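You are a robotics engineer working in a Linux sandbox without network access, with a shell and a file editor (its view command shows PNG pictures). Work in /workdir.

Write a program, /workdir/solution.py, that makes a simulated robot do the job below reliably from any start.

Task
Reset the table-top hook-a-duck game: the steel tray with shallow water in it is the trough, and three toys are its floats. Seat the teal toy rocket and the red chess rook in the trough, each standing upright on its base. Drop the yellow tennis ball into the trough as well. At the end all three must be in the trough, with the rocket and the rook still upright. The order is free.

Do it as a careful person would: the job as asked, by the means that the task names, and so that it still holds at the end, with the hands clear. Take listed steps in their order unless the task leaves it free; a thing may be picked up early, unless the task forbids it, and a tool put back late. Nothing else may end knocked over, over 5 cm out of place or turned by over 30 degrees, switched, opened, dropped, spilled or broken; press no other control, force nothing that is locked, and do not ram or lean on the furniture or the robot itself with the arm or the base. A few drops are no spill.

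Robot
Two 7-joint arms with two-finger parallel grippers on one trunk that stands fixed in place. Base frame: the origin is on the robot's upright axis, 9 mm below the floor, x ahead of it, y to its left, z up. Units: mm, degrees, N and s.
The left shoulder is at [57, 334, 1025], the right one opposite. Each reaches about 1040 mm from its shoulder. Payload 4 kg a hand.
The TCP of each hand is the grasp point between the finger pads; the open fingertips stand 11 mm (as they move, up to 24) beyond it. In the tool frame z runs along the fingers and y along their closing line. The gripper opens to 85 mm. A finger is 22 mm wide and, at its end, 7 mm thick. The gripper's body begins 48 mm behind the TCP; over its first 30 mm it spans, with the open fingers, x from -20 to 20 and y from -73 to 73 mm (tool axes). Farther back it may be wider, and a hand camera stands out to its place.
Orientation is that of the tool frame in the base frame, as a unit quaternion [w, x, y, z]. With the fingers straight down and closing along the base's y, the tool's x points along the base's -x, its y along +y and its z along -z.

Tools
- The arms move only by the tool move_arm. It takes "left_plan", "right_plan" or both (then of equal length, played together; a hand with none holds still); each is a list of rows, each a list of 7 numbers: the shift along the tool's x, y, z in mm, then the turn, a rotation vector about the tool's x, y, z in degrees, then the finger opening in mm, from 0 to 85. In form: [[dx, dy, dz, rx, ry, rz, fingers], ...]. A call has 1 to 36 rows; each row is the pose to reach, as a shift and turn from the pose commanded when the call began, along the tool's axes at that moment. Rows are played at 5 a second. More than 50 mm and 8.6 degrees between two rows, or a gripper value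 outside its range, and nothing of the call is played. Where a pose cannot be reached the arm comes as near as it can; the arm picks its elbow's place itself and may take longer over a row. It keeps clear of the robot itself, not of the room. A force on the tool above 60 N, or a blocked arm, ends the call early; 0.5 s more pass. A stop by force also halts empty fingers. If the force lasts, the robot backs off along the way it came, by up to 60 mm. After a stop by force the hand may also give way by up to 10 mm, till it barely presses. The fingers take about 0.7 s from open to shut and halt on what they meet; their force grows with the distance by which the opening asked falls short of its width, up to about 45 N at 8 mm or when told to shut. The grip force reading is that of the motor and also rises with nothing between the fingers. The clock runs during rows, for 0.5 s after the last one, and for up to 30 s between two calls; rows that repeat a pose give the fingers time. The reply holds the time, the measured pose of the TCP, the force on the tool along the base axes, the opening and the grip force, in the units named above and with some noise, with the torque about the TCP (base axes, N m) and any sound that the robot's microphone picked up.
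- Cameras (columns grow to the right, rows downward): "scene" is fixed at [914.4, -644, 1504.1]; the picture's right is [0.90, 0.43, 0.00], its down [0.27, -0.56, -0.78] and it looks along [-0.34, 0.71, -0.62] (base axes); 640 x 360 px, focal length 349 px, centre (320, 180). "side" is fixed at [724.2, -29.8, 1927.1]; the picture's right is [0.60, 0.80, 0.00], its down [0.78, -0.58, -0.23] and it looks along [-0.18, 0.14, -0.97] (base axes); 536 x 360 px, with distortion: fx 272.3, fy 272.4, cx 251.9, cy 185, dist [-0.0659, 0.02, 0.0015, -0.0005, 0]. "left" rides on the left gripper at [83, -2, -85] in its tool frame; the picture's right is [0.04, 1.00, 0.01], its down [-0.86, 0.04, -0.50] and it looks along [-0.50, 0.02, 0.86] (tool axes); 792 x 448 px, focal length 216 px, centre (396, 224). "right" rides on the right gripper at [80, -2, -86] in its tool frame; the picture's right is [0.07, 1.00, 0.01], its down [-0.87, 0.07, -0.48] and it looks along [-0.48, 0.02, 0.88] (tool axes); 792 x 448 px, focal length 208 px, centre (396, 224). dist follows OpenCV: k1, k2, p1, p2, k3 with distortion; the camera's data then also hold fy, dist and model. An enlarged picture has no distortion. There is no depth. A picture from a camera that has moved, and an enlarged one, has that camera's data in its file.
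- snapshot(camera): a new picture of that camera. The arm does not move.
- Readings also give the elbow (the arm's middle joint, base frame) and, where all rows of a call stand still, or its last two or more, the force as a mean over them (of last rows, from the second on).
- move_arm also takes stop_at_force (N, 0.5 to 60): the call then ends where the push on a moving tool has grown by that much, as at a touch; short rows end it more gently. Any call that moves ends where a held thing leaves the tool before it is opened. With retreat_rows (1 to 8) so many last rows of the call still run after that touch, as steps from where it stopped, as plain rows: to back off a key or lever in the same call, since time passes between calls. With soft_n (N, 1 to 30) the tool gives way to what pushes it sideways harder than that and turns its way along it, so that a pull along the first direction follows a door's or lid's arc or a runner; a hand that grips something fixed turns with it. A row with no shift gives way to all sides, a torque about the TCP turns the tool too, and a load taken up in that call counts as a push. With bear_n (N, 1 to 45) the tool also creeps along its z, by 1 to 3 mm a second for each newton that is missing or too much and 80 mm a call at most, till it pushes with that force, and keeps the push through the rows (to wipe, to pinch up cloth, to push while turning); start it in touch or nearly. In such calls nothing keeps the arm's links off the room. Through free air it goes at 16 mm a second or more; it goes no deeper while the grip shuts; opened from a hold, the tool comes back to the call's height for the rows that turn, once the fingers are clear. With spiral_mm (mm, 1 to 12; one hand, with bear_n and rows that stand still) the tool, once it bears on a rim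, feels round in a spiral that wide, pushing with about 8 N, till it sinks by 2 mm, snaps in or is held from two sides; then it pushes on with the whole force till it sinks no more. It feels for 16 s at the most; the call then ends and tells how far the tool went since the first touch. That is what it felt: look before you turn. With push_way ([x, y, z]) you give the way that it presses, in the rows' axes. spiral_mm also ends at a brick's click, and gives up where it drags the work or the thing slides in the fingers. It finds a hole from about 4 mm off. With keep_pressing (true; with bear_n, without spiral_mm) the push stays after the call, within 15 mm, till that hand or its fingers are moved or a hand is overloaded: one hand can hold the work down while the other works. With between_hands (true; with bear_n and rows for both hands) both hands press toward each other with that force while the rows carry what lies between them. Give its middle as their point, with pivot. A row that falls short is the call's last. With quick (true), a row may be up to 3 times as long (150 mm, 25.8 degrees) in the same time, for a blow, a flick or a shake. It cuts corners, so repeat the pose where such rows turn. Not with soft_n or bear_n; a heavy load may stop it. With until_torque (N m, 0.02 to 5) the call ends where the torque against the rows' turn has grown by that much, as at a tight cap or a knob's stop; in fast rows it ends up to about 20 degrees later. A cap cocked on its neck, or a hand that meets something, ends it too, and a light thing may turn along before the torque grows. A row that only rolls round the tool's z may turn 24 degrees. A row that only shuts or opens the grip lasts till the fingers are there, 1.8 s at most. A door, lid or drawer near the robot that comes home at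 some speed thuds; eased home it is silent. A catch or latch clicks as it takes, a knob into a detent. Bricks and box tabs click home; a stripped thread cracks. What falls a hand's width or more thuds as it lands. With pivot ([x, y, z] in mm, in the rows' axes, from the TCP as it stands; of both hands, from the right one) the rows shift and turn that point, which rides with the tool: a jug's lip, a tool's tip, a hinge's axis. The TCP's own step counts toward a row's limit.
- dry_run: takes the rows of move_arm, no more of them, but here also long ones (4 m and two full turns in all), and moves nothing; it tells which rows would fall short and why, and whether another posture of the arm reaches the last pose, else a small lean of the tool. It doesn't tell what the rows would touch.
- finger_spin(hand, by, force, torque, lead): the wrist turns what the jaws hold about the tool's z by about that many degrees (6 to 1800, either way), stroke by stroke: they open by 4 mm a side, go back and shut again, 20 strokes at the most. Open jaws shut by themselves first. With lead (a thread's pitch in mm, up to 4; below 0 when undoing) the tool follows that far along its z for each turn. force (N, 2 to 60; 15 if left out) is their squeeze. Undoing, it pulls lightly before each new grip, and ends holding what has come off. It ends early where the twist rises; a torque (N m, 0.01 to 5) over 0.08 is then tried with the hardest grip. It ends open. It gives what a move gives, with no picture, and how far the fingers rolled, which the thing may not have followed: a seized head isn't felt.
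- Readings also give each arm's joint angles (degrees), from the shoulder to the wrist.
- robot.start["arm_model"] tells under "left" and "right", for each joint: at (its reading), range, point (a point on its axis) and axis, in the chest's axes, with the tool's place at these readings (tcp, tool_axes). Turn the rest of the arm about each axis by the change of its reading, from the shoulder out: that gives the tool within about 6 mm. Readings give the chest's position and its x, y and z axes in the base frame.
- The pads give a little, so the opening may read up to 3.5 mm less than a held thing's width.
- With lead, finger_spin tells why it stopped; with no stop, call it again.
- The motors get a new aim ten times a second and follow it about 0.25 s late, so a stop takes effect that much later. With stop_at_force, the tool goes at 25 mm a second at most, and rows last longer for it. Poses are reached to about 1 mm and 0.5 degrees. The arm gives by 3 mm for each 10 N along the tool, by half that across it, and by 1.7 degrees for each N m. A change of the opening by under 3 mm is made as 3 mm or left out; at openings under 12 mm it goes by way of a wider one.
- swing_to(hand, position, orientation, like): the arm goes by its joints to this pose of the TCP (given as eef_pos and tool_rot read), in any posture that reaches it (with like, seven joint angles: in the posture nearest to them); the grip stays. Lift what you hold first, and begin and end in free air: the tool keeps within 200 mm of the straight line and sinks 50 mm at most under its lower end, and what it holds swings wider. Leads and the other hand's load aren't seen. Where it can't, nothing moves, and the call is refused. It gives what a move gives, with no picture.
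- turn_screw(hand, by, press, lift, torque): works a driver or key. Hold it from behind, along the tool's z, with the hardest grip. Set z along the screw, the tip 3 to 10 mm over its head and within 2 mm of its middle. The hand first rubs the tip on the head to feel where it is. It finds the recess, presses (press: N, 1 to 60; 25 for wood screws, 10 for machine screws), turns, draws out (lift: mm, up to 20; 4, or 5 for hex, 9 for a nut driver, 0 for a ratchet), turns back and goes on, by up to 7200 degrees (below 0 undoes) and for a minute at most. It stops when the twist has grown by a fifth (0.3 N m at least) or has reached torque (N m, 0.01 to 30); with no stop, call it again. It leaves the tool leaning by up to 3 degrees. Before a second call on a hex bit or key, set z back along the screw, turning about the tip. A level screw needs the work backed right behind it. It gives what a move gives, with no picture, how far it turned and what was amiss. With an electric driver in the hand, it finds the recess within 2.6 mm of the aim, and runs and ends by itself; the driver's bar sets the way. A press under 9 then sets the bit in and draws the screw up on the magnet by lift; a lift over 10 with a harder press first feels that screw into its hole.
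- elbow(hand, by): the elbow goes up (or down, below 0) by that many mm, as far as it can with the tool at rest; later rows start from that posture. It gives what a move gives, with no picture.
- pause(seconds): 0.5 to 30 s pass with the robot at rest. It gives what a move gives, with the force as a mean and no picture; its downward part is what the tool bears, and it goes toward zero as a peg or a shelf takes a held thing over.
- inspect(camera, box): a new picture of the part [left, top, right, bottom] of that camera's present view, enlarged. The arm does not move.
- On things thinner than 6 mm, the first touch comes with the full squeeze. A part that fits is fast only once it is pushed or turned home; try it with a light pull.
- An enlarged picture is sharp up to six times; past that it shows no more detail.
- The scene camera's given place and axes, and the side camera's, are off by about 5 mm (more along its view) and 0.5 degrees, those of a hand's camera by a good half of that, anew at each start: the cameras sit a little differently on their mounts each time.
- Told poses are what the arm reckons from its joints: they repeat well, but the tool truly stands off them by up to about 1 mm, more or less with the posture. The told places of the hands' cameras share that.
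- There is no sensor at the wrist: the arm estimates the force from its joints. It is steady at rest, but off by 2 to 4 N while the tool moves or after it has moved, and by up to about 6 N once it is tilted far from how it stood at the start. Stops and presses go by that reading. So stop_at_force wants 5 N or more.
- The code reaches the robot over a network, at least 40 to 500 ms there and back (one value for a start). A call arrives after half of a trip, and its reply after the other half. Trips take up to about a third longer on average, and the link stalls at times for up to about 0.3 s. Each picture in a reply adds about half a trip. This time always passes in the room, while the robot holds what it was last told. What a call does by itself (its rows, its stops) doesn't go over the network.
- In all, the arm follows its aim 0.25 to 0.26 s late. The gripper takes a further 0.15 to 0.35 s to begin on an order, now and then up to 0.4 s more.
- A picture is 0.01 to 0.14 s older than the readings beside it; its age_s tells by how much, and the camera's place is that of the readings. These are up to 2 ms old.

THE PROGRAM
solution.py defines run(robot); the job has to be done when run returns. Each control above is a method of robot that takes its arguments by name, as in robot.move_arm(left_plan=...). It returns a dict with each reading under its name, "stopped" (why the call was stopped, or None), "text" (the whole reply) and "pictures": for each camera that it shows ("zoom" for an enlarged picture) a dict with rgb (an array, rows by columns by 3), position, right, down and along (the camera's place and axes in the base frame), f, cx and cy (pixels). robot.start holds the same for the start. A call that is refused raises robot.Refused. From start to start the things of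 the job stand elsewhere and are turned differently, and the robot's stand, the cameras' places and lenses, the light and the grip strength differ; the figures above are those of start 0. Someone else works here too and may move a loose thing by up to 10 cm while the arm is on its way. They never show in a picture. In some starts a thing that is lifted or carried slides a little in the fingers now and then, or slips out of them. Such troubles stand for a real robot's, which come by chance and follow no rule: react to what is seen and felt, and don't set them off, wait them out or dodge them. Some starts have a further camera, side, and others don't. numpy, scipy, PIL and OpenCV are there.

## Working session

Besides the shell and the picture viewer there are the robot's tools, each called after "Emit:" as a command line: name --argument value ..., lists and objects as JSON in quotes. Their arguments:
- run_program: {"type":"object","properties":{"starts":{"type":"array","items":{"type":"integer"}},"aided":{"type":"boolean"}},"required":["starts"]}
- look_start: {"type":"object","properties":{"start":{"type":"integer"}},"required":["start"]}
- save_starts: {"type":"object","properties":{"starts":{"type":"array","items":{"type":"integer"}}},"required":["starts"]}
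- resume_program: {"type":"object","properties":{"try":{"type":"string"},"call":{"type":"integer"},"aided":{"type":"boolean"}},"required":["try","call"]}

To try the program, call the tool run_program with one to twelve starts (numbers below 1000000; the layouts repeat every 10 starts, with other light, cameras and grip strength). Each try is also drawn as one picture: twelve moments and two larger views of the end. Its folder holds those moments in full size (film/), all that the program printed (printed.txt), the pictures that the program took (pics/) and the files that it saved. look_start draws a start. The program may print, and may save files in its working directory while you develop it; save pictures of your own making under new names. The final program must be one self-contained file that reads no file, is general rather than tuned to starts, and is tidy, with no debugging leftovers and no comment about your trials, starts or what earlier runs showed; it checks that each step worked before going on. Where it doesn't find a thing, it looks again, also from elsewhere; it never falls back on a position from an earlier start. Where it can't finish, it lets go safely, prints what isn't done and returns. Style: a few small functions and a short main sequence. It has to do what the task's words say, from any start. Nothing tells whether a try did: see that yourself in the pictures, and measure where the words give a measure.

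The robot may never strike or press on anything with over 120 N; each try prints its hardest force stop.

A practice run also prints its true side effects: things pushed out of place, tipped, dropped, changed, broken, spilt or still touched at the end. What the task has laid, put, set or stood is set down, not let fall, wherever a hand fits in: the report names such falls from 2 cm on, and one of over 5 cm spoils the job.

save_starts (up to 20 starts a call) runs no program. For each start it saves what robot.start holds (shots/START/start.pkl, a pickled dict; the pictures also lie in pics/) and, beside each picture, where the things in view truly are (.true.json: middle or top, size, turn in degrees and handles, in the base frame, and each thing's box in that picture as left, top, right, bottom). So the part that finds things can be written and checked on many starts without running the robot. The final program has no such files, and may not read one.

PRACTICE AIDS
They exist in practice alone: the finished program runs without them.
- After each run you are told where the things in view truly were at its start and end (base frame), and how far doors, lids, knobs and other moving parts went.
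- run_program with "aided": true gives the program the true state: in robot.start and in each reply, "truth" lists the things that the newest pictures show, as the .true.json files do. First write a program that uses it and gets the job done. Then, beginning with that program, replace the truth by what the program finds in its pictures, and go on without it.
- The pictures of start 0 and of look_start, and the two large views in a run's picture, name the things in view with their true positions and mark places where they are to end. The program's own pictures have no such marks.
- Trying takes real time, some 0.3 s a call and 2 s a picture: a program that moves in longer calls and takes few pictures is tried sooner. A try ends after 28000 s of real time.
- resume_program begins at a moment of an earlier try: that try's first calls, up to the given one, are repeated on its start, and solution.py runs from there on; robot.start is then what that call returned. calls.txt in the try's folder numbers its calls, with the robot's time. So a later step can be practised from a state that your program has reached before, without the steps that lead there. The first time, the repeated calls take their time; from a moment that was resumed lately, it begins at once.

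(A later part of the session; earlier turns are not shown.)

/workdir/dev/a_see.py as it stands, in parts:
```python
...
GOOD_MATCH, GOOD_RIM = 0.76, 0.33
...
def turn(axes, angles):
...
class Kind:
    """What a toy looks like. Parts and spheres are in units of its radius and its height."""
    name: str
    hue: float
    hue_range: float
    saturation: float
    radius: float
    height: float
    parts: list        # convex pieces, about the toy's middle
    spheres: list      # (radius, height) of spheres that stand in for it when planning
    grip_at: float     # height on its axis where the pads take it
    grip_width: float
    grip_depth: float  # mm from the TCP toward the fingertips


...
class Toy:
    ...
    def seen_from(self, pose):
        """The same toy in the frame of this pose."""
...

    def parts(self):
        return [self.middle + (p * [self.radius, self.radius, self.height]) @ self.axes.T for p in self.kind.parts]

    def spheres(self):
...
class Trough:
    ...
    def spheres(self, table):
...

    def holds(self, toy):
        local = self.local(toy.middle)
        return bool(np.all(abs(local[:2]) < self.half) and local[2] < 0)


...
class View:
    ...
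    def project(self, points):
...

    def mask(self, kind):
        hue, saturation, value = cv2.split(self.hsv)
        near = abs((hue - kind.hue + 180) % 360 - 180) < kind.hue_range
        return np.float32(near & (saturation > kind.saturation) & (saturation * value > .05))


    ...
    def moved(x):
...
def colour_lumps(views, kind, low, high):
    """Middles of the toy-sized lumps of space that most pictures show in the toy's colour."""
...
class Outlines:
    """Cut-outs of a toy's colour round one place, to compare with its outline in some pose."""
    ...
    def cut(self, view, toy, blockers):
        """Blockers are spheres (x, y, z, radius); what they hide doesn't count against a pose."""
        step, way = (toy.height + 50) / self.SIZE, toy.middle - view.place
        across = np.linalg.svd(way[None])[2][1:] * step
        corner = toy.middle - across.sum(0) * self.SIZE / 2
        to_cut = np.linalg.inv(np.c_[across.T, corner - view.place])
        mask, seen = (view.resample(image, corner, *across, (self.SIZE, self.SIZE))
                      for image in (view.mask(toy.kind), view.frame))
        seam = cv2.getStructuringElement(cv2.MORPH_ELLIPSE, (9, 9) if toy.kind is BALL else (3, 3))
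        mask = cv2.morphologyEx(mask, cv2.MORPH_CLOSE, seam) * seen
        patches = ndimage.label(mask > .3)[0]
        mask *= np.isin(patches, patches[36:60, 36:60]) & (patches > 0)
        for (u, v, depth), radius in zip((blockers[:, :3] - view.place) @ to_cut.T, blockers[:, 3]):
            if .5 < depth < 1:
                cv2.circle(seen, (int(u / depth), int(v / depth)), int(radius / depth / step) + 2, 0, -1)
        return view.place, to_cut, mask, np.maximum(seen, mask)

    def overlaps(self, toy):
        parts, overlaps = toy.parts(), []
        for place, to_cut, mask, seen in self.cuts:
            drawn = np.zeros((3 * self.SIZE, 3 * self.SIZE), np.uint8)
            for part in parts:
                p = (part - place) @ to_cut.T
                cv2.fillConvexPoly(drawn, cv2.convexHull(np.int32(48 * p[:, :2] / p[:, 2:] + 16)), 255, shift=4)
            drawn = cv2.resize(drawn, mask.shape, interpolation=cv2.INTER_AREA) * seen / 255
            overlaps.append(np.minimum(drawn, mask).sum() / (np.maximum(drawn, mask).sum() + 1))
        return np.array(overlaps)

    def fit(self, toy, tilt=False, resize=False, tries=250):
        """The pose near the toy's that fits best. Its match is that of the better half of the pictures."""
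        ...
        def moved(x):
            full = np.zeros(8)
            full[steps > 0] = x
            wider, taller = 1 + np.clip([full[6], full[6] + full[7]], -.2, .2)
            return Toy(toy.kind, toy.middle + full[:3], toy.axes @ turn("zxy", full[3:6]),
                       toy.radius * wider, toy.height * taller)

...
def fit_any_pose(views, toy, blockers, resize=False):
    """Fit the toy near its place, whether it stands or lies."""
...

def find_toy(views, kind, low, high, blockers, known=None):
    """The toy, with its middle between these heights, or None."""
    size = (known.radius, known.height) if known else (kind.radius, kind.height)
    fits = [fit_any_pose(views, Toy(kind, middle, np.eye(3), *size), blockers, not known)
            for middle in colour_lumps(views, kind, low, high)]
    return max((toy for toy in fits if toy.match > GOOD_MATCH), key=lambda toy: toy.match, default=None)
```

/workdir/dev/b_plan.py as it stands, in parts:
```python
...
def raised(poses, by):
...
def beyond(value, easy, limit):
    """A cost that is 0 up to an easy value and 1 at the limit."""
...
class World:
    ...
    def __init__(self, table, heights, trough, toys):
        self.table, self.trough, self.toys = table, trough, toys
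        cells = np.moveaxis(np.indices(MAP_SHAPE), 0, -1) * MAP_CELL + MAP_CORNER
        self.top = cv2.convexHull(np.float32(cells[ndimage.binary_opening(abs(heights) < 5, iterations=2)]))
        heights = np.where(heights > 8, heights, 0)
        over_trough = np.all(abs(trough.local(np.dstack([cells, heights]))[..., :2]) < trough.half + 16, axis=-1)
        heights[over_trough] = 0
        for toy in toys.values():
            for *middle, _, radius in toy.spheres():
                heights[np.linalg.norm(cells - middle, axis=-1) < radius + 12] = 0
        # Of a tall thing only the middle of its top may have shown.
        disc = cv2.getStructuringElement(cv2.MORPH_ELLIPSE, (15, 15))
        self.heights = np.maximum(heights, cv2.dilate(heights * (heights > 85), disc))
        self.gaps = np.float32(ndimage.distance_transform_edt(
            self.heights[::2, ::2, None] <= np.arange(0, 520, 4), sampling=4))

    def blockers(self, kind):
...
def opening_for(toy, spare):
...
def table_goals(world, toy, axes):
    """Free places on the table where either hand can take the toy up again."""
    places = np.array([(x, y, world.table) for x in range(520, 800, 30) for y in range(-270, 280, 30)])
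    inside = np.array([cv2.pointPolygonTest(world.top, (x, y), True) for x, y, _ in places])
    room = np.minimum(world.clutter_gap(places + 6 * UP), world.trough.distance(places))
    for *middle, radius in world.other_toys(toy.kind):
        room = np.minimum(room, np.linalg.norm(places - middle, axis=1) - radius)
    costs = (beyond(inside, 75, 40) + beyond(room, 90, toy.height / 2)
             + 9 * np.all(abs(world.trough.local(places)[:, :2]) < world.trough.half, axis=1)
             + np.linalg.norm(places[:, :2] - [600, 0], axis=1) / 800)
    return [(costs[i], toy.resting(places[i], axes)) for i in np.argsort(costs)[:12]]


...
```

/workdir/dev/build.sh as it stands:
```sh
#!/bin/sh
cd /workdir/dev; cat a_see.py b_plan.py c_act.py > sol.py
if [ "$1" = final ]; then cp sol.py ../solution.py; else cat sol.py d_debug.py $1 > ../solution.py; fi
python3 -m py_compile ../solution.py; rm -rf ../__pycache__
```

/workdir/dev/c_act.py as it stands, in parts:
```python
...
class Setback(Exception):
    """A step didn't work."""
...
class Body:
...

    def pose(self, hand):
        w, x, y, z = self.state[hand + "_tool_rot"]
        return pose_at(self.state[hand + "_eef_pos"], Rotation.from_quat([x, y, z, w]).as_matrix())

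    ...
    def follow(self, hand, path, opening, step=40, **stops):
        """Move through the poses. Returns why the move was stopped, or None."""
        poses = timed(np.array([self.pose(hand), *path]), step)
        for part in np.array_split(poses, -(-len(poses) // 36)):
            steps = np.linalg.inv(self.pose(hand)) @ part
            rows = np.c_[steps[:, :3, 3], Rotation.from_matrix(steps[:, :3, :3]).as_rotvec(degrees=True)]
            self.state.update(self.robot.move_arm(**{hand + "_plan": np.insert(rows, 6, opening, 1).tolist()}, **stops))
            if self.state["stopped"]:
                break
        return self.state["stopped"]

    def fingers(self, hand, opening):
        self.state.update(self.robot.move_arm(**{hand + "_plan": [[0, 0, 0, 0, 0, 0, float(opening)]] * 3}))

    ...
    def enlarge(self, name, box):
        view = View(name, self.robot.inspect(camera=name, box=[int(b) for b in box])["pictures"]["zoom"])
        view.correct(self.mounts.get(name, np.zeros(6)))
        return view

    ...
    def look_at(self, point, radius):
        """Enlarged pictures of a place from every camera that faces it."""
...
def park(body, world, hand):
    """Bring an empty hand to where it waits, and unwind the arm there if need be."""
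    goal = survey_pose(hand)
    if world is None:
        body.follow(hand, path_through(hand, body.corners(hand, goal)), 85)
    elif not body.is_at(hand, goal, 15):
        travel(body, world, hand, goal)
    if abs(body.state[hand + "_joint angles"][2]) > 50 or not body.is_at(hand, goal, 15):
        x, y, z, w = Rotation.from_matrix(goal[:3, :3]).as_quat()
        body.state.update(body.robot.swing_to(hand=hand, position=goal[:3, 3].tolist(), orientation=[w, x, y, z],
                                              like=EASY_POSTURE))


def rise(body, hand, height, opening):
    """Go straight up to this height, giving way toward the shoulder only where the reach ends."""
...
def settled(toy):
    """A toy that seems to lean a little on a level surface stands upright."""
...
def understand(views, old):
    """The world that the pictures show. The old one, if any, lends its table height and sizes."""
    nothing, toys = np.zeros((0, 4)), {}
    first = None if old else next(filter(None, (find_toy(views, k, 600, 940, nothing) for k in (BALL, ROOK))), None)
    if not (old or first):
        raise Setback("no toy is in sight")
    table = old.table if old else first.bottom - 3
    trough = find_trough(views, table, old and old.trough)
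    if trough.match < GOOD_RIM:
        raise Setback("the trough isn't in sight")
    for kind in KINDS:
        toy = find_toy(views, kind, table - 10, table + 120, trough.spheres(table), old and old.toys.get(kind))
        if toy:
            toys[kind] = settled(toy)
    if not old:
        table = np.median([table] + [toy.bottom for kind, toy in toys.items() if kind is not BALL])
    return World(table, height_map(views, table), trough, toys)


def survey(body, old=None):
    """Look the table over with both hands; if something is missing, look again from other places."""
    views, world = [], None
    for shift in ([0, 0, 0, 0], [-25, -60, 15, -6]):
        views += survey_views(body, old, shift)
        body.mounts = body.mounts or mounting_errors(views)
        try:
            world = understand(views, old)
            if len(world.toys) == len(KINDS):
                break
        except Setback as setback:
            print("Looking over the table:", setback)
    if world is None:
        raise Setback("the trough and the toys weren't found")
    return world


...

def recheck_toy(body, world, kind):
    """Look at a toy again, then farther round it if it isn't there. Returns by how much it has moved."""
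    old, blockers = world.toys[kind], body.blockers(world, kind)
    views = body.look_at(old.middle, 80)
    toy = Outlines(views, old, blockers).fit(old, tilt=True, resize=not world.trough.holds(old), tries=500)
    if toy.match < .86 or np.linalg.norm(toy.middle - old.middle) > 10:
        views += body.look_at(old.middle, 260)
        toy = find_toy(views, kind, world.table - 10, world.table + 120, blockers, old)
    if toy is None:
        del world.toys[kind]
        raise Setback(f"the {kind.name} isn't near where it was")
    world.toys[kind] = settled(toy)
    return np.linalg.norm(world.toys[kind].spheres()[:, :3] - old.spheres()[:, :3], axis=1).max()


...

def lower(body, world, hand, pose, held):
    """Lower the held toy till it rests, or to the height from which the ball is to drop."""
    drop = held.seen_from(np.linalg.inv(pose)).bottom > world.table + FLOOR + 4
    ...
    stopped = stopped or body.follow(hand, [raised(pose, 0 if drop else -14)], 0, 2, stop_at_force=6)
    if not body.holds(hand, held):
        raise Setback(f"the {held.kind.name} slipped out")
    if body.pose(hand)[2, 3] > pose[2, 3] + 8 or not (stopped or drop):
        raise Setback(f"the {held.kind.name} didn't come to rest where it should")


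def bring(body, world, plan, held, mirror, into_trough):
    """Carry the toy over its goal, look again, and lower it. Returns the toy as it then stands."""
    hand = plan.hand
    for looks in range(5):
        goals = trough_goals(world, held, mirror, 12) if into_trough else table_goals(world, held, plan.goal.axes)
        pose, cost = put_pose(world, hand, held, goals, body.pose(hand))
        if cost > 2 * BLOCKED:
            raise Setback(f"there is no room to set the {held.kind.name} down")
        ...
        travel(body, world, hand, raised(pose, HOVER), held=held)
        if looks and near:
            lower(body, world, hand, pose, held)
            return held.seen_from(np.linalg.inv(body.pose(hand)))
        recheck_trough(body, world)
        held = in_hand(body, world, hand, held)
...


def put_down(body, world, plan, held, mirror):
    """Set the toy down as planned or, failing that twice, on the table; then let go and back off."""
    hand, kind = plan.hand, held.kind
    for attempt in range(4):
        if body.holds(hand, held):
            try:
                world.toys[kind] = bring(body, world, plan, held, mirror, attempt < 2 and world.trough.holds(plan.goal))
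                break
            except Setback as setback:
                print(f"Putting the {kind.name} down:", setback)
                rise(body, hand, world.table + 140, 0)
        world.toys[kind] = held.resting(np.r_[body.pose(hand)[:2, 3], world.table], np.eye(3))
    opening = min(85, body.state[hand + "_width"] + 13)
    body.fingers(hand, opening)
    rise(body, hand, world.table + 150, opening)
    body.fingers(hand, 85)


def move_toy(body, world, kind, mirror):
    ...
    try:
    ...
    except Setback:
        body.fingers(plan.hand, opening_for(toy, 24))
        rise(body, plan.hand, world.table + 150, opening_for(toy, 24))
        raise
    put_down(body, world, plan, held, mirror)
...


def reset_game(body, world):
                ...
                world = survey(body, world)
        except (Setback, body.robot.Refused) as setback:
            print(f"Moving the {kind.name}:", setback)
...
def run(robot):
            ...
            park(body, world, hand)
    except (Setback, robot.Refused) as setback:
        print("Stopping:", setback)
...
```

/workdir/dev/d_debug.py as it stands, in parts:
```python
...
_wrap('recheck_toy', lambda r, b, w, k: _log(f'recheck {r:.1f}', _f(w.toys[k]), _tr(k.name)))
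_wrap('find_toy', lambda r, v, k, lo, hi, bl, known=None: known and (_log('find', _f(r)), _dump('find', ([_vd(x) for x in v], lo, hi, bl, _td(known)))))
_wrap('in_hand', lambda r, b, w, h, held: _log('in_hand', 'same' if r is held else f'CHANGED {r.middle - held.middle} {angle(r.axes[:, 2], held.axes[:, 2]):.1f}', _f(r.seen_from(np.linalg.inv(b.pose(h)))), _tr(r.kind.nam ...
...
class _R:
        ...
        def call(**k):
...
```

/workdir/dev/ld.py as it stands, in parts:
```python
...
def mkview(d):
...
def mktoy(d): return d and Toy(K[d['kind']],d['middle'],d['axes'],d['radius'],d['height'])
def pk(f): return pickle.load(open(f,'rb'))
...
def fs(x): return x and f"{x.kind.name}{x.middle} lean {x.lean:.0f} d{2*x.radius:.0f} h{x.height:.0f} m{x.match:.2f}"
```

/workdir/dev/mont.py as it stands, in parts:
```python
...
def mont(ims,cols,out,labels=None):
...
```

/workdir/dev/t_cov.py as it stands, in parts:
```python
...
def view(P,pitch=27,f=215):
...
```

View /tmp/m.png

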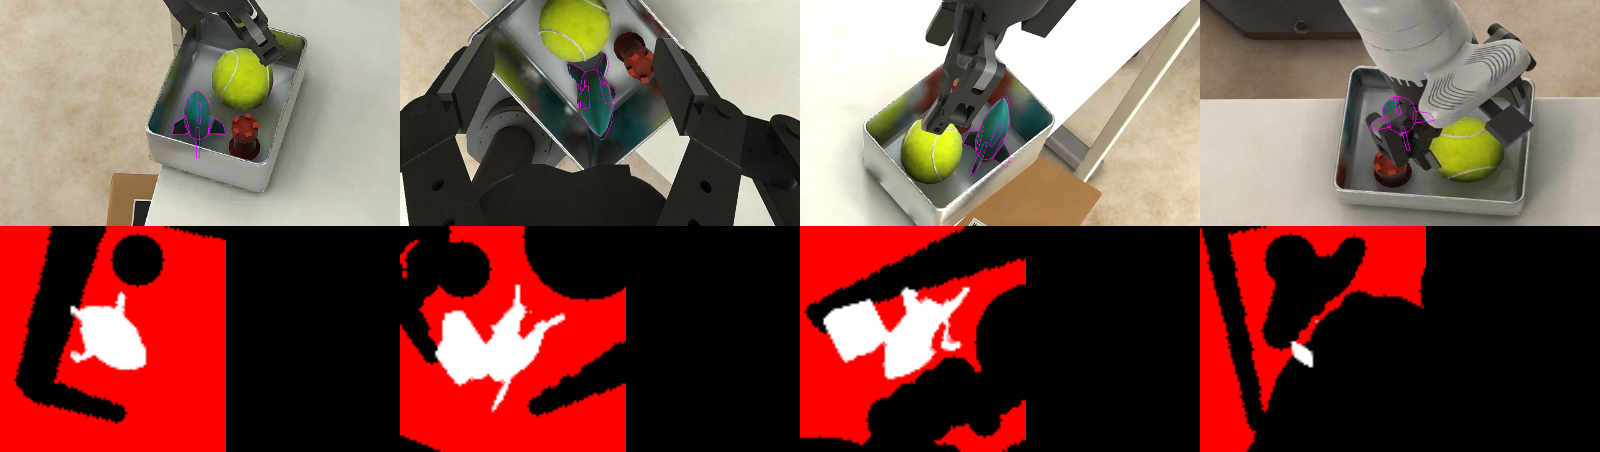

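```bash
cd /workdir; python3 - <<'E'
import re
p='dev/a_see.py'; s=open(p).read()
s=s.replace('''        """Blockers are spheres (x, y, z, radius); what they hide doesn't count against a pose."""
''','''        """Blockers are spheres (x, y, z, radius). What they hide doesn't count, and what they mirror counts little."""
''')
s=s.replace('''        for (u, v, depth), radius in zip((blockers[:, :3] - view.place) @ to_cut.T, blockers[:, 3]):
            if .5 < depth < 1:
                cv2.circle(seen, (int(u / depth), int(v / depth)), int(radius / depth / step) + 2, 0, -1)
        return view.place, to_cut, mask, np.maximum(seen, mask)
''','''        trust = np.ones_like(mask)
        for (u, v, depth), radius in zip((blockers[:, :3] - view.place) @ to_cut.T, blockers[:, 3]):
            for image, value in [(seen, 0)] * (.5 < depth < 1).item() + [(trust, .15)] * (.5 < depth).item():
                cv2.circle(image, (int(u / depth), int(v / depth)), int(radius / depth / step) + 2, value, -1)
        return view.place, to_cut, mask, np.maximum(seen, mask), trust
'''.replace('''            for image, value in [(seen, 0)] * (.5 < depth < 1).item() + [(trust, .15)] * (.5 < depth).item():
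                cv2.circle(image, (int(u / depth), int(v / depth)), int(radius / depth / step) + 2, value, -1)
''','''            if depth > .5:
                disc = (int(u / depth), int(v / depth)), int(radius / depth / step) + 2
                cv2.circle(trust, *disc, .15, -1)
                if depth < 1:
                    cv2.circle(seen, *disc, 0, -1)
'''))
s=s.replace("for place, to_cut, mask, seen in self.cuts:","for place, to_cut, mask, seen, trust in self.cuts:")
s=s.replace("overlaps.append(np.minimum(drawn, mask).sum() / (np.maximum(drawn, mask).sum() + 1))",
"shared = np.minimum(drawn, mask)\n            overlaps.append(shared.sum() / ((drawn + trust * (mask - shared)).sum() + 1))")
open(p,'w').write(s)
E
dev/build.sh; cat > dev/a.py <<'E'
from ld import *
vs,lo,hi,bl,kn=pk('/workdir/runs/007_start34/find_160.pkl'); vs=[mkview(v) for v in vs]; kn=mktoy(kn)
o=Outlines(vs,kn,bl); print(o.overlaps(kn)); print(fs(o.fit(kn,True,False,500)))
ims=[]
for v in vs[:3]:
    c=v.project(kn.middle); r=v.f*70/np.linalg.norm(kn.middle-v.place)
    M=np.float32([[150/r,0,150-c[0]*150/r],[0,150/r,150-c[1]*150/r]])
    h,s_,val=cv2.split(v.hsv)
    ims+=[cv2.warpAffine(i,M,(300,300)) for i in (np.uint8((v.rgb[...,::-1]/255)**.6*255),np.uint8(v.mask(kn.kind)*255),np.uint8(s_*255),np.uint8(np.clip(s_*val*5,0,1)*255))]
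mont(ims,4,'/tmp/m.png')
E
python3 dev/a.py
```

```text
[0.78 0.61 0.71 0.49 0.79 0.6  0.6  0.48]
rocket[596.14 147.13 797.94] lean 1 d59 h94 m0.73
```

View /tmp/m.png

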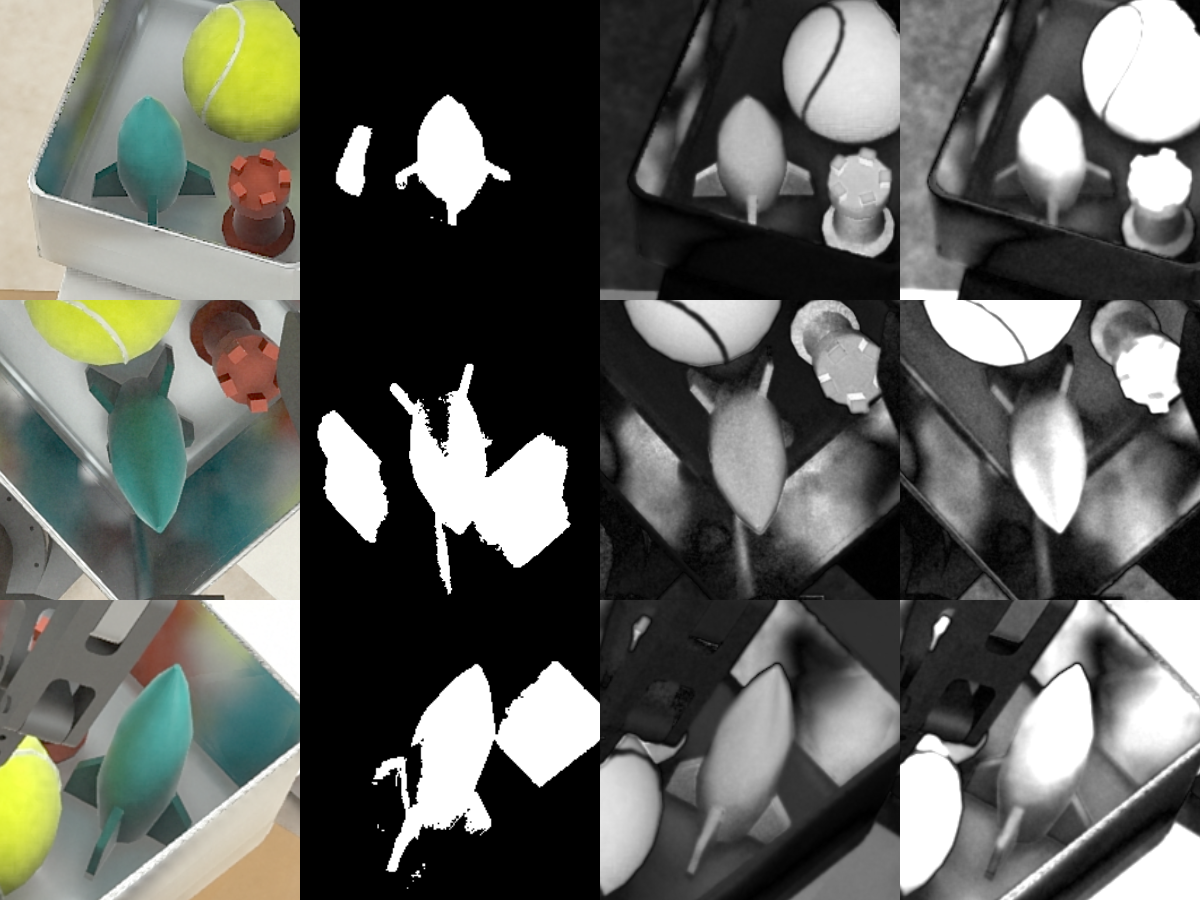

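```bash
cd /workdir; python3 - <<'E'
p='dev/a_see.py'; s=open(p).read()
def rep(a,b,n=1):
    global s
    assert s.count(a)>=1,a
    s=s.replace(a,b)
rep('''    height: float
    match: float = 0.0

    @property
    def lean''','''    height: float
    shaded: bool = False  # in the trough, where its colour is dim and tinted by its neighbours
    match: float = 0.0

    @property
    def lean''')
rep('''    def mask(self, kind):
        hue, saturation, value = cv2.split(self.hsv)
        near = abs((hue - kind.hue + 180) % 360 - 180) < kind.hue_range
        return np.float32(near & (saturation > kind.saturation) & (saturation * value > .05))
''','''    def mask(self, kind, shaded=False):
        hue, saturation, value = cv2.split(self.hsv)
        slack = 2 if shaded else 1
        near = abs((hue - kind.hue + 180) % 360 - 180) < kind.hue_range * slack
        return np.float32(near & (saturation > kind.saturation - .04 * shaded) & (saturation * value > .05 / slack))
''')
rep("view.mask(toy.kind), view.frame","view.mask(toy.kind, toy.shaded), view.frame")
rep('''            return Toy(toy.kind, toy.middle + full[:3], toy.axes @ turn("zxy", full[3:6]),
                       toy.radius * wider, toy.height * taller)''','''            return replace(toy, middle=toy.middle + full[:3], axes=toy.axes @ turn("zxy", full[3:6]),
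                           radius=toy.radius * wider, height=toy.height * taller)''')
open(p,'w').write(s)
E
dev/build.sh; cat > dev/a.py <<'E'
from ld import *
ims=[]
for n in (152,160):
    vs,lo,hi,bl,kn=pk(f'/workdir/runs/007_start34/find_{n}.pkl'); vs=[mkview(v) for v in vs]; kn=mktoy(kn)
    for sh in (False,True):
        kn.shaded=sh
        o=Outlines(vs[:4],kn,bl); print(o.overlaps(kn)); print(fs(o.fit(kn,True,False,500)))
    for h in range(0,360,90): print('   lying',fs(o.fit(replace(kn,axes=turn("zyz",[45,95,h])),True,False,500)))
    ims+=[cv2.resize(np.uint8(np.dstack([c[2],c[2]*c[4],c[3]*.5])*255),(226,226)) for c in o.cuts[:4]]
mont(ims,4,'/tmp/m.png')
E
python3 dev/a.py
```

```text
[0.86 0.87 0.   0.81]
rook[648.41 135.05 778.1 ] lean 1 d34 h56 m0.87
[0.89 0.91 0.   0.84]
rook[648.4  134.89 778.81] lean 0 d34 h56 m0.90
   lying rook[639.17 134.25 780.26] lean 115 d34 h56 m0.50
   lying rook[648.19 131.21 777.93] lean 107 d34 h56 m0.78
   lying rook[647.93 120.09 796.08] lean 95 d34 h56 m0.68
   lying rook[648.24 126.37 778.78] lean 108 d34 h56 m0.75
[0.78 0.61 0.71 0.49]
rocket[596.16 147.08 798.23] lean 1 d59 h94 m0.75
[0.91 0.74 0.71 0.51]
rocket[596.23 147.21 797.08] lean 1 d59 h94 m0.84
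   lying rocket[615.76 138.96 771.38] lean 101 d59 h94 m0.60
   lying rocket[593.8  152.25 788.44] lean 121 d59 h94 m0.78
   lying rocket[570.16 146.87 787.42] lean 150 d59 h94 m0.72
   lying rocket[598.26 139.21 802.49] lean 34 d59 h94 m0.64
```

View /tmp/m.png

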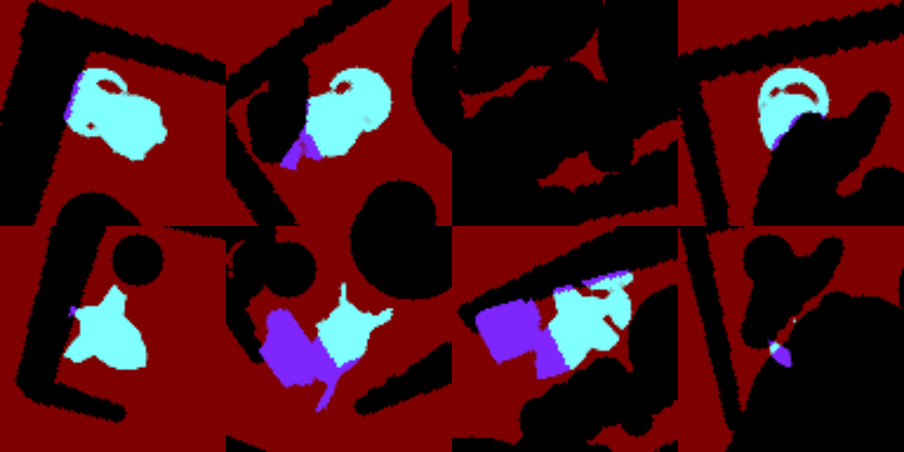

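```bash
cd /workdir; cat > dev/ed.py <<'E'
class Ed:
    def __init__(s,p): s.p='/workdir/dev/'+p; s.s=open(s.p).read()
    def __call__(s,a,b):
        assert s.s.count(a)==1,(s.s.count(a),a)
        s.s=s.s.replace(a,b); open(s.p,'w').write(s.s)
    def fn(s,name,new):
        i=s.s.index('def '+name+'('); j=s.s.find('\n\n\n',i); j=len(s.s)-1 if j<0 else j
        s.s=s.s[:i]+new.strip('\n')+s.s[j:]; open(s.p,'w').write(s.s)
E
cd dev; python3 - <<'E'
from ed import Ed
a=Ed('a_see.py')
a('''    def holds(self, toy):
        local = self.local(toy.middle)
        return bool(np.all(abs(local[:2]) < self.half) and local[2] < 0)''','''    def surrounds(self, points, margin=0):
        return np.all(abs(self.local(points)[..., :2]) < self.half + margin, axis=-1)

    def holds(self, toy):
        return bool(self.surrounds(toy.middle) and toy.middle[2] < self.rim[2])''')
a.fn('find_toy','''def find_toy(views, kind, low, high, blockers, known=None, trough=None):
    """The toy, with its middle between these heights, or None."""
    size, fits = (known.radius, known.height) if known else (kind.radius, kind.height), []
    for middle in colour_lumps(views, kind, low, high):
        shaded = bool(trough and trough.surrounds(middle))
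        fits.append(fit_any_pose(views, Toy(kind, middle, np.eye(3), *size, shaded), blockers, not known))
    return max((toy for toy in fits if toy.match > GOOD_MATCH), key=lambda toy: toy.match, default=None)''')
b=Ed('b_plan.py')
b('''        over_trough = np.all(abs(trough.local(np.dstack([cells, heights]))[..., :2]) < trough.half + 16, axis=-1)
        heights[over_trough] = 0
''','''        heights[trough.surrounds(np.dstack([cells, heights]), 16)] = 0
''')
b('''    costs = (beyond(inside, 75, 40) + beyond(room, 90, toy.height / 2)
             + 9 * np.all(abs(world.trough.local(places)[:, :2]) < world.trough.half, axis=1)
''','''    costs = (beyond(inside, 75, 40) + beyond(room, 90, toy.height / 2) + 9 * world.trough.surrounds(places)
''')
c=Ed('c_act.py')
c("old and old.toys.get(kind))","old and old.toys.get(kind), trough)")
c.fn('recheck_toy','''def recheck_toy(body, world, kind):
    """Look at a toy again, then farther round it if it isn't there. Returns by how much it has moved."""
    blockers, old = body.blockers(world, kind), world.toys.pop(kind)
    old, views = replace(old, shaded=world.trough.holds(old)), body.look_at(old.middle, 80)
    toy = Outlines(views, old, blockers).fit(old, tilt=True, resize=not old.shaded, tries=500)
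    if toy.match < (GOOD_MATCH if old.shaded else .86) or toy.offset(old) > 10:
        if old.shaded:
            raise Setback(f"the {kind.name} can't be made out in the trough from here")
        views += body.look_at(old.middle, 260)
        toy = find_toy(views, kind, world.table - 10, world.table + 120, blockers, old, world.trough)
    if toy is None:
        raise Setback(f"the {kind.name} isn't near where it was")
    world.toys[kind] = settled(toy)
    return world.toys[kind].offset(old)''')
a('''    def parts(self):
        return [self''','''    def offset(self, other):
        return np.linalg.norm(self.spheres()[:, :3] - other.spheres()[:, :3], axis=1).max()

    def parts(self):
        return [self''')
c('''    def pose(self, hand):
        w, x''','''    def call(self, tool, **arguments):
        try:
            return getattr(self.robot, tool)(**arguments)
        except self.robot.Refused as refusal:
            raise Setback(f"{tool} was refused: {refusal}") from refusal

    def pose(self, hand):
        w, x''')
c('''            self.state.update(self.robot.move_arm(**{hand + "_plan": np.insert(rows, 6, opening, 1).tolist()}, **stops))
''','''            plan = {hand + "_plan": np.insert(rows, 6, opening, 1).tolist()}
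            self.state.update(self.call("move_arm", **plan, **stops))
''')
c('''self.robot.move_arm(**{hand + "_plan": [[0''','''self.call("move_arm", **{hand + "_plan": [[0''')
c('self.robot.inspect(camera','self.call("inspect", camera')
c('''body.robot.swing_to(hand=hand, position=goal[:3, 3].tolist(), orientation=[w, x, y, z],
                                              like''','''body.call("swing_to", hand=hand, position=goal[:3, 3].tolist(), orientation=[w, x, y, z],
                                    like''')
c('except (Setback, body.robot.Refused) as','except Setback as')
c('except (Setback, robot.Refused) as','except Setback as')
c.fn('put_down','''def put_down(body, world, plan, held, mirror):
    """Set the toy down as planned or, failing that twice, on the table; then let go and back off."""
    hand, kind = plan.hand, held.kind
    for attempt in range(4):
        try:
            bring(body, world, plan, held, mirror, attempt < 2 and world.trough.holds(plan.goal))
            break
        except Setback as setback:
            print(f"Putting the {kind.name} down:", setback)
            world.toys.pop(kind, None)
            if not body.holds(hand, held):
                break
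            rise(body, hand, world.table + 140, 0)
    else:
        pose = body.pose(hand)
        body.follow(hand, [raised(pose, world.table + 15 - pose[2, 3])], 0, 4, stop_at_force=6)
    let_go(body, world, hand, min(85, body.state[hand + "_width"] + 13))''')
c('def put_down','''def let_go(body, world, hand, opening):
    body.fingers(hand, opening)
    rise(body, hand, world.table + 150, opening)
    body.fingers(hand, 85)


def put_down''')
c('''        body.fingers(plan.hand, opening_for(toy, 24))
        rise(body, plan.hand, world.table + 150, opening_for(toy, 24))
''','''        let_go(body, world, plan.hand, opening_for(toy, 24))
''')
c('''look again, and lower it. Returns the toy as it then stands."""''','''look again, and lower it."""''')
c('''        if looks and near:
            lower(body, world, hand, pose, held)
            return held.seen_from(np.linalg.inv(body.pose(hand)))
''','''        check_grip(body, hand, held)
        if looks and near:
            lower(body, world, hand, pose, held)
            world.toys[held.kind] = held.seen_from(np.linalg.inv(body.pose(hand)))
            return
''')
c('''    if not body.holds(hand, held):
        raise Setback(f"the {held.kind.name} slipped out")
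''','''    check_grip(body, hand, held)
''')
c('''    for looks in range(5):
''','''    for looks in range(5):
        check_grip(body, hand, held)
''')
c('def lower(','''def check_grip(body, hand, held):
    if not body.holds(hand, held):
        raise Setback(f"the {held.kind.name} slipped out")


def lower(''')
d=Ed('d_debug.py')
d('known=None: known and','known=None, tr=None: known and')
E
./build.sh
```

```text
(no output)
```

Emit:
run_program --starts '[40,41,42,43,45]' --aided true

```text
start 40: the program ran to its end; ended at 326 s after 200 calls; force stops 0; side effects: none; picture: runs/008_start40/film.png
truly, at the start (base frame, mm): toy rocket middle [857.0, 151.0, 789.0], turned 121.0 degrees; wash tank top [707.0, 9.0, 745.0], turned -97.0 degrees; chess rook middle [656.0, -112.0, 770.0], turned -53.0 degrees; tennis ball middle [897.0, -168.0, 779.0], turned 71.0 degrees; steel wash tank middle [707.0, 9.0, 777.0], turned -7.0 degrees; biscuit box middle [670.0, -316.0, 818.0], turned 71.0 degrees; spray primer can middle [773.0, 275.0, 827.0], turned -142.0 degrees; packing list middle [682.0, -297.0, 742.0], its own corners [[546.0, -186.0, 742.0], [531.0, -389.0, 743.0], [819.0, -409.0, 743.0], [833.0, -206.0, 742.0]], 100% lying open; sweet bag middle [649.0, 491.0, 706.0], turned -101.0 degrees
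truly, at the end (base frame, mm): toy rocket middle [743.0, 26.0, 793.0], turned 111.0 degrees; wash tank top [707.0, 9.0, 745.0], turned -97.0 degrees; chess rook middle [735.0, -23.0, 774.0], turned -48.0 degrees; tennis ball middle [672.0, 16.0, 779.0], turned 80.0 degrees; steel wash tank middle [707.0, 9.0, 777.0], turned -7.0 degrees
truly, parts that move: filament printer power switch turns from -7 (shut) to 7 (open) degrees: -7 at the start, -7 to -7 on the way, -7 at the end; filament printer print key slides from 0 (shut) to 2 (open) mm: -0 at the start, -0 to -0 on the way, -0 at the end; photo printer power key slides from 0 (shut) to 2 (open) mm: -0 at the start, -0 to -0 on the way, -0 at the end; photo printer output flap turns from 0 (shut) to 90 (open) degrees: 0 at the start, 0 to 0 on the way, 0 at the end; filament printer head slides from 0 (shut) to 146 (open) mm: 0 at the start, 0 to 0 on the way, 0 at the end; photo printer print key slides from 0 (shut) to 2 (open) mm: -0 at the start, -0 to -0 on the way, -0 at the end
Moving the ball: the ball can't be made out in the trough from here
Done: all three toys are in the trough.

start 41: the program ran to its end; ended at 337 s after 180 calls; force stops 0; side effects: none; picture: runs/008_start41/film.png
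truly, at the start (base frame, mm): toy rocket middle [639.0, 258.0, 709.0], turned -87.0 degrees; wash tank top [683.0, 53.0, 669.0], turned 17.0 degrees; chess rook middle [571.0, -70.0, 692.0], turned -100.0 degrees; tennis ball middle [873.0, -159.0, 702.0], turned -144.0 degrees; steel wash tank middle [683.0, 53.0, 698.0], turned 107.0 degrees; packing list middle [658.0, -272.0, 667.0], its own corners [[526.0, -162.0, 667.0], [510.0, -360.0, 667.0], [790.0, -382.0, 667.0], [806.0, -184.0, 667.0]], 100% lying open; washing-up liquid middle [810.0, 280.0, 768.0], turned 169.0 degrees
truly, at the end (base frame, mm): toy rocket middle [651.0, 81.0, 712.0], turned -87.0 degrees; wash tank top [683.0, 53.0, 669.0], turned 17.0 degrees; chess rook middle [699.0, 89.0, 695.0], turned 44.0 degrees; tennis ball middle [693.0, 31.0, 702.0], turned -82.0 degrees; steel wash tank middle [683.0, 53.0, 698.0], turned 107.0 degrees
truly, parts that move: photo printer power key slides from 0 (shut) to 2 (open) mm: -0 at the start, -0 to -0 on the way, -0 at the end; photo printer print key slides from 0 (shut) to 2 (open) mm: -0 at the start, -0 to -0 on the way, -0 at the end; filament printer power switch turns from -7 (shut) to 7 (open) degrees: -7 at the start, -7 to -7 on the way, -7 at the end; filament printer print key slides from 0 (shut) to 2 (open) mm: -0 at the start, -0 to -0 on the way, -0 at the end; photo printer output flap turns from 0 (shut) to 90 (open) degrees: 0 at the start, 0 to 0 on the way, 0 at the end; filament printer gantry slides from -113 (shut) to 18 (open) mm: -0.5 at the start, -0.5 to -0.5 on the way, -0.5 at the end
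Moving the rook: the rook isn't between the fingers
Done: all three toys are in the trough.

start 42: the program ran to its end; ended at 373 s after 240 calls; force stops 0; side effects: none; picture: runs/008_start42/film.png
truly, at the start (base frame, mm): toy rocket middle [547.0, 415.0, 777.0], turned -163.0 degrees; wash tank top [733.0, 229.0, 733.0], turned 102.0 degrees; chess rook middle [567.0, 118.0, 758.0], turned 175.0 degrees; tennis ball middle [913.0, 31.0, 766.0], turned 138.0 degrees; steel wash tank middle [733.0, 229.0, 765.0], turned -168.0 degrees; craft vinyl roll middle [752.0, 439.0, 886.0], turned 16.0 degrees; sweet bag middle [530.0, 582.0, 695.0], turned -56.0 degrees; sugar box middle [743.0, -74.0, 806.0], turned 26.0 degrees
truly, at the end (base frame, mm): toy rocket middle [547.0, 415.0, 777.0], turned -163.0 degrees; wash tank top [733.0, 229.0, 733.0], turned 102.0 degrees; chess rook middle [768.0, 208.0, 762.0], turned -140.0 degrees; tennis ball middle [705.0, 221.0, 766.0], turned 124.0 degrees; steel wash tank middle [733.0, 229.0, 765.0], turned -168.0 degrees
truly, parts that move: photo printer power key slides from 0 (shut) to 2 (open) mm: -0 at the start, -0 to -0 on the way, -0 at the end; photo printer print key slides from 0 (shut) to 2 (open) mm: -0 at the start, -0 to -0 on the way, -0 at the end; filament printer power switch turns from -7 (shut) to 7 (open) degrees: -7 at the start, -7 to -7 on the way, -7 at the end; filament printer print key slides from 0 (shut) to 2 (open) mm: -0 at the start, -0 to -0 on the way, -0 at the end
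Moving the rocket: the rocket isn't between the fingers
Moving the rocket: the rocket isn't between the fingers
Moving the rocket: the rocket isn't between the fingers
Moving the rocket: the rocket isn't between the fingers
Moving the rocket: the rocket isn't between the fingers
Moving the rocket: the rocket isn't between the fingers
Moving the rocket: the rocket isn't between the fingers
Moving the rocket: the rocket isn't between the fingers
Moving the ball: the ball can't be made out in the trough from here
Not done: rocket

start 43: the program ran to its end; ended at 314 s after 199 calls; force stops 0; side effects: none; picture: runs/008_start43/film.png
truly, at the start (base frame, mm): toy rocket middle [532.0, 96.0, 783.0], turned 120.0 degrees; wash tank top [615.0, 281.0, 739.0], turned 116.0 degrees; chess rook middle [676.0, -36.0, 764.0], turned -45.0 degrees; tennis ball middle [859.0, -90.0, 770.0], turned -9.0 degrees; steel wash tank middle [615.0, 281.0, 771.0], turned -154.0 degrees; craft vinyl roll middle [585.0, -198.0, 890.0], turned 92.0 degrees; craft vinyl roll middle [701.0, -210.0, 890.0], turned 170.0 degrees; packing list middle [642.0, -239.0, 736.0], its own corners [[504.0, -141.0, 736.0], [503.0, -336.0, 736.0], [779.0, -337.0, 736.0], [780.0, -142.0, 736.0]], 100% lying open
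truly, at the end (base frame, mm): toy rocket middle [638.0, 316.0, 787.0], turned 150.0 degrees; wash tank top [615.0, 281.0, 739.0], turned 116.0 degrees; chess rook middle [653.0, 269.0, 768.0], turned -6.0 degrees; tennis ball middle [587.0, 272.0, 771.0], turned -24.0 degrees; steel wash tank middle [615.0, 281.0, 771.0], turned -154.0 degrees
truly, parts that move: filament printer power switch turns from -7 (shut) to 7 (open) degrees: -7 at the start, -7 to -7 on the way, -7 at the end; filament printer print key slides from 0 (shut) to 2 (open) mm: -0 at the start, -0 to -0 on the way, -0 at the end; photo printer power key slides from 0 (shut) to 2 (open) mm: -0 at the start, -0 to -0 on the way, -0 at the end; photo printer print key slides from 0 (shut) to 2 (open) mm: -0 at the start, -0 to -0 on the way, -0 at the end; photo printer output flap turns from 0 (shut) to 90 (open) degrees: 0 at the start, 0 to 0 on the way, 0 at the end
Moving the ball: the ball can't be made out in the trough from here
Done: all three toys are in the trough.

start 45: the program ran to its end; ended at 422 s after 223 calls; force stops 0; side effects: none; picture: runs/008_start45/film.png
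truly, at the start (base frame, mm): toy rocket middle [631.0, 375.0, 787.0], turned 34.0 degrees; wash tank top [679.0, 133.0, 742.0], turned -151.0 degrees; chess rook middle [546.0, -80.0, 767.0], turned -135.0 degrees; tennis ball middle [901.0, -72.0, 777.0], turned 86.0 degrees; steel wash tank middle [679.0, 133.0, 774.0], turned -61.0 degrees; spray primer can middle [617.0, -181.0, 826.0], turned -153.0 degrees; lid middle [757.0, -180.0, 871.0], turned 155.0 degrees; jar of beetroot middle [757.0, -180.0, 807.0], turned 155.0 degrees; packing list middle [677.0, -235.0, 739.0], its own corners [[521.0, -132.0, 739.0], [528.0, -347.0, 739.0], [833.0, -337.0, 739.0], [826.0, -122.0, 739.0]], 100% lying open; sweet bag middle [523.0, 560.0, 703.0], turned -84.0 degrees
truly, at the end (base frame, mm): toy rocket middle [676.0, 89.0, 791.0], turned 34.0 degrees; wash tank top [679.0, 133.0, 742.0], turned -151.0 degrees; chess rook middle [723.0, 113.0, 772.0], turned -83.0 degrees; tennis ball middle [670.0, 153.0, 777.0], turned 153.0 degrees; steel wash tank middle [679.0, 133.0, 774.0], turned -61.0 degrees
truly, parts that move: photo printer power key slides from 0 (shut) to 2 (open) mm: -0 at the start, -0 to -0 on the way, -0 at the end; photo printer print key slides from 0 (shut) to 2 (open) mm: -0 at the start, -0 to -0 on the way, -0 at the end; filament printer power switch turns from -7 (shut) to 7 (open) degrees: -7 at the start, -7 to -7 on the way, -7 at the end; photo printer output flap turns from 0 (shut) to 90 (open) degrees: 0 at the start, 0 to 0 on the way, 0 at the end; filament printer print key slides from 0 (shut) to 2 (open) mm: -0 at the start, -0 to -0 on the way, -0 at the end
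Moving the rook: the rook isn't between the fingers
Moving the ball: the ball can't be made out in the trough from here
Done: all three toys are in the trough.
```

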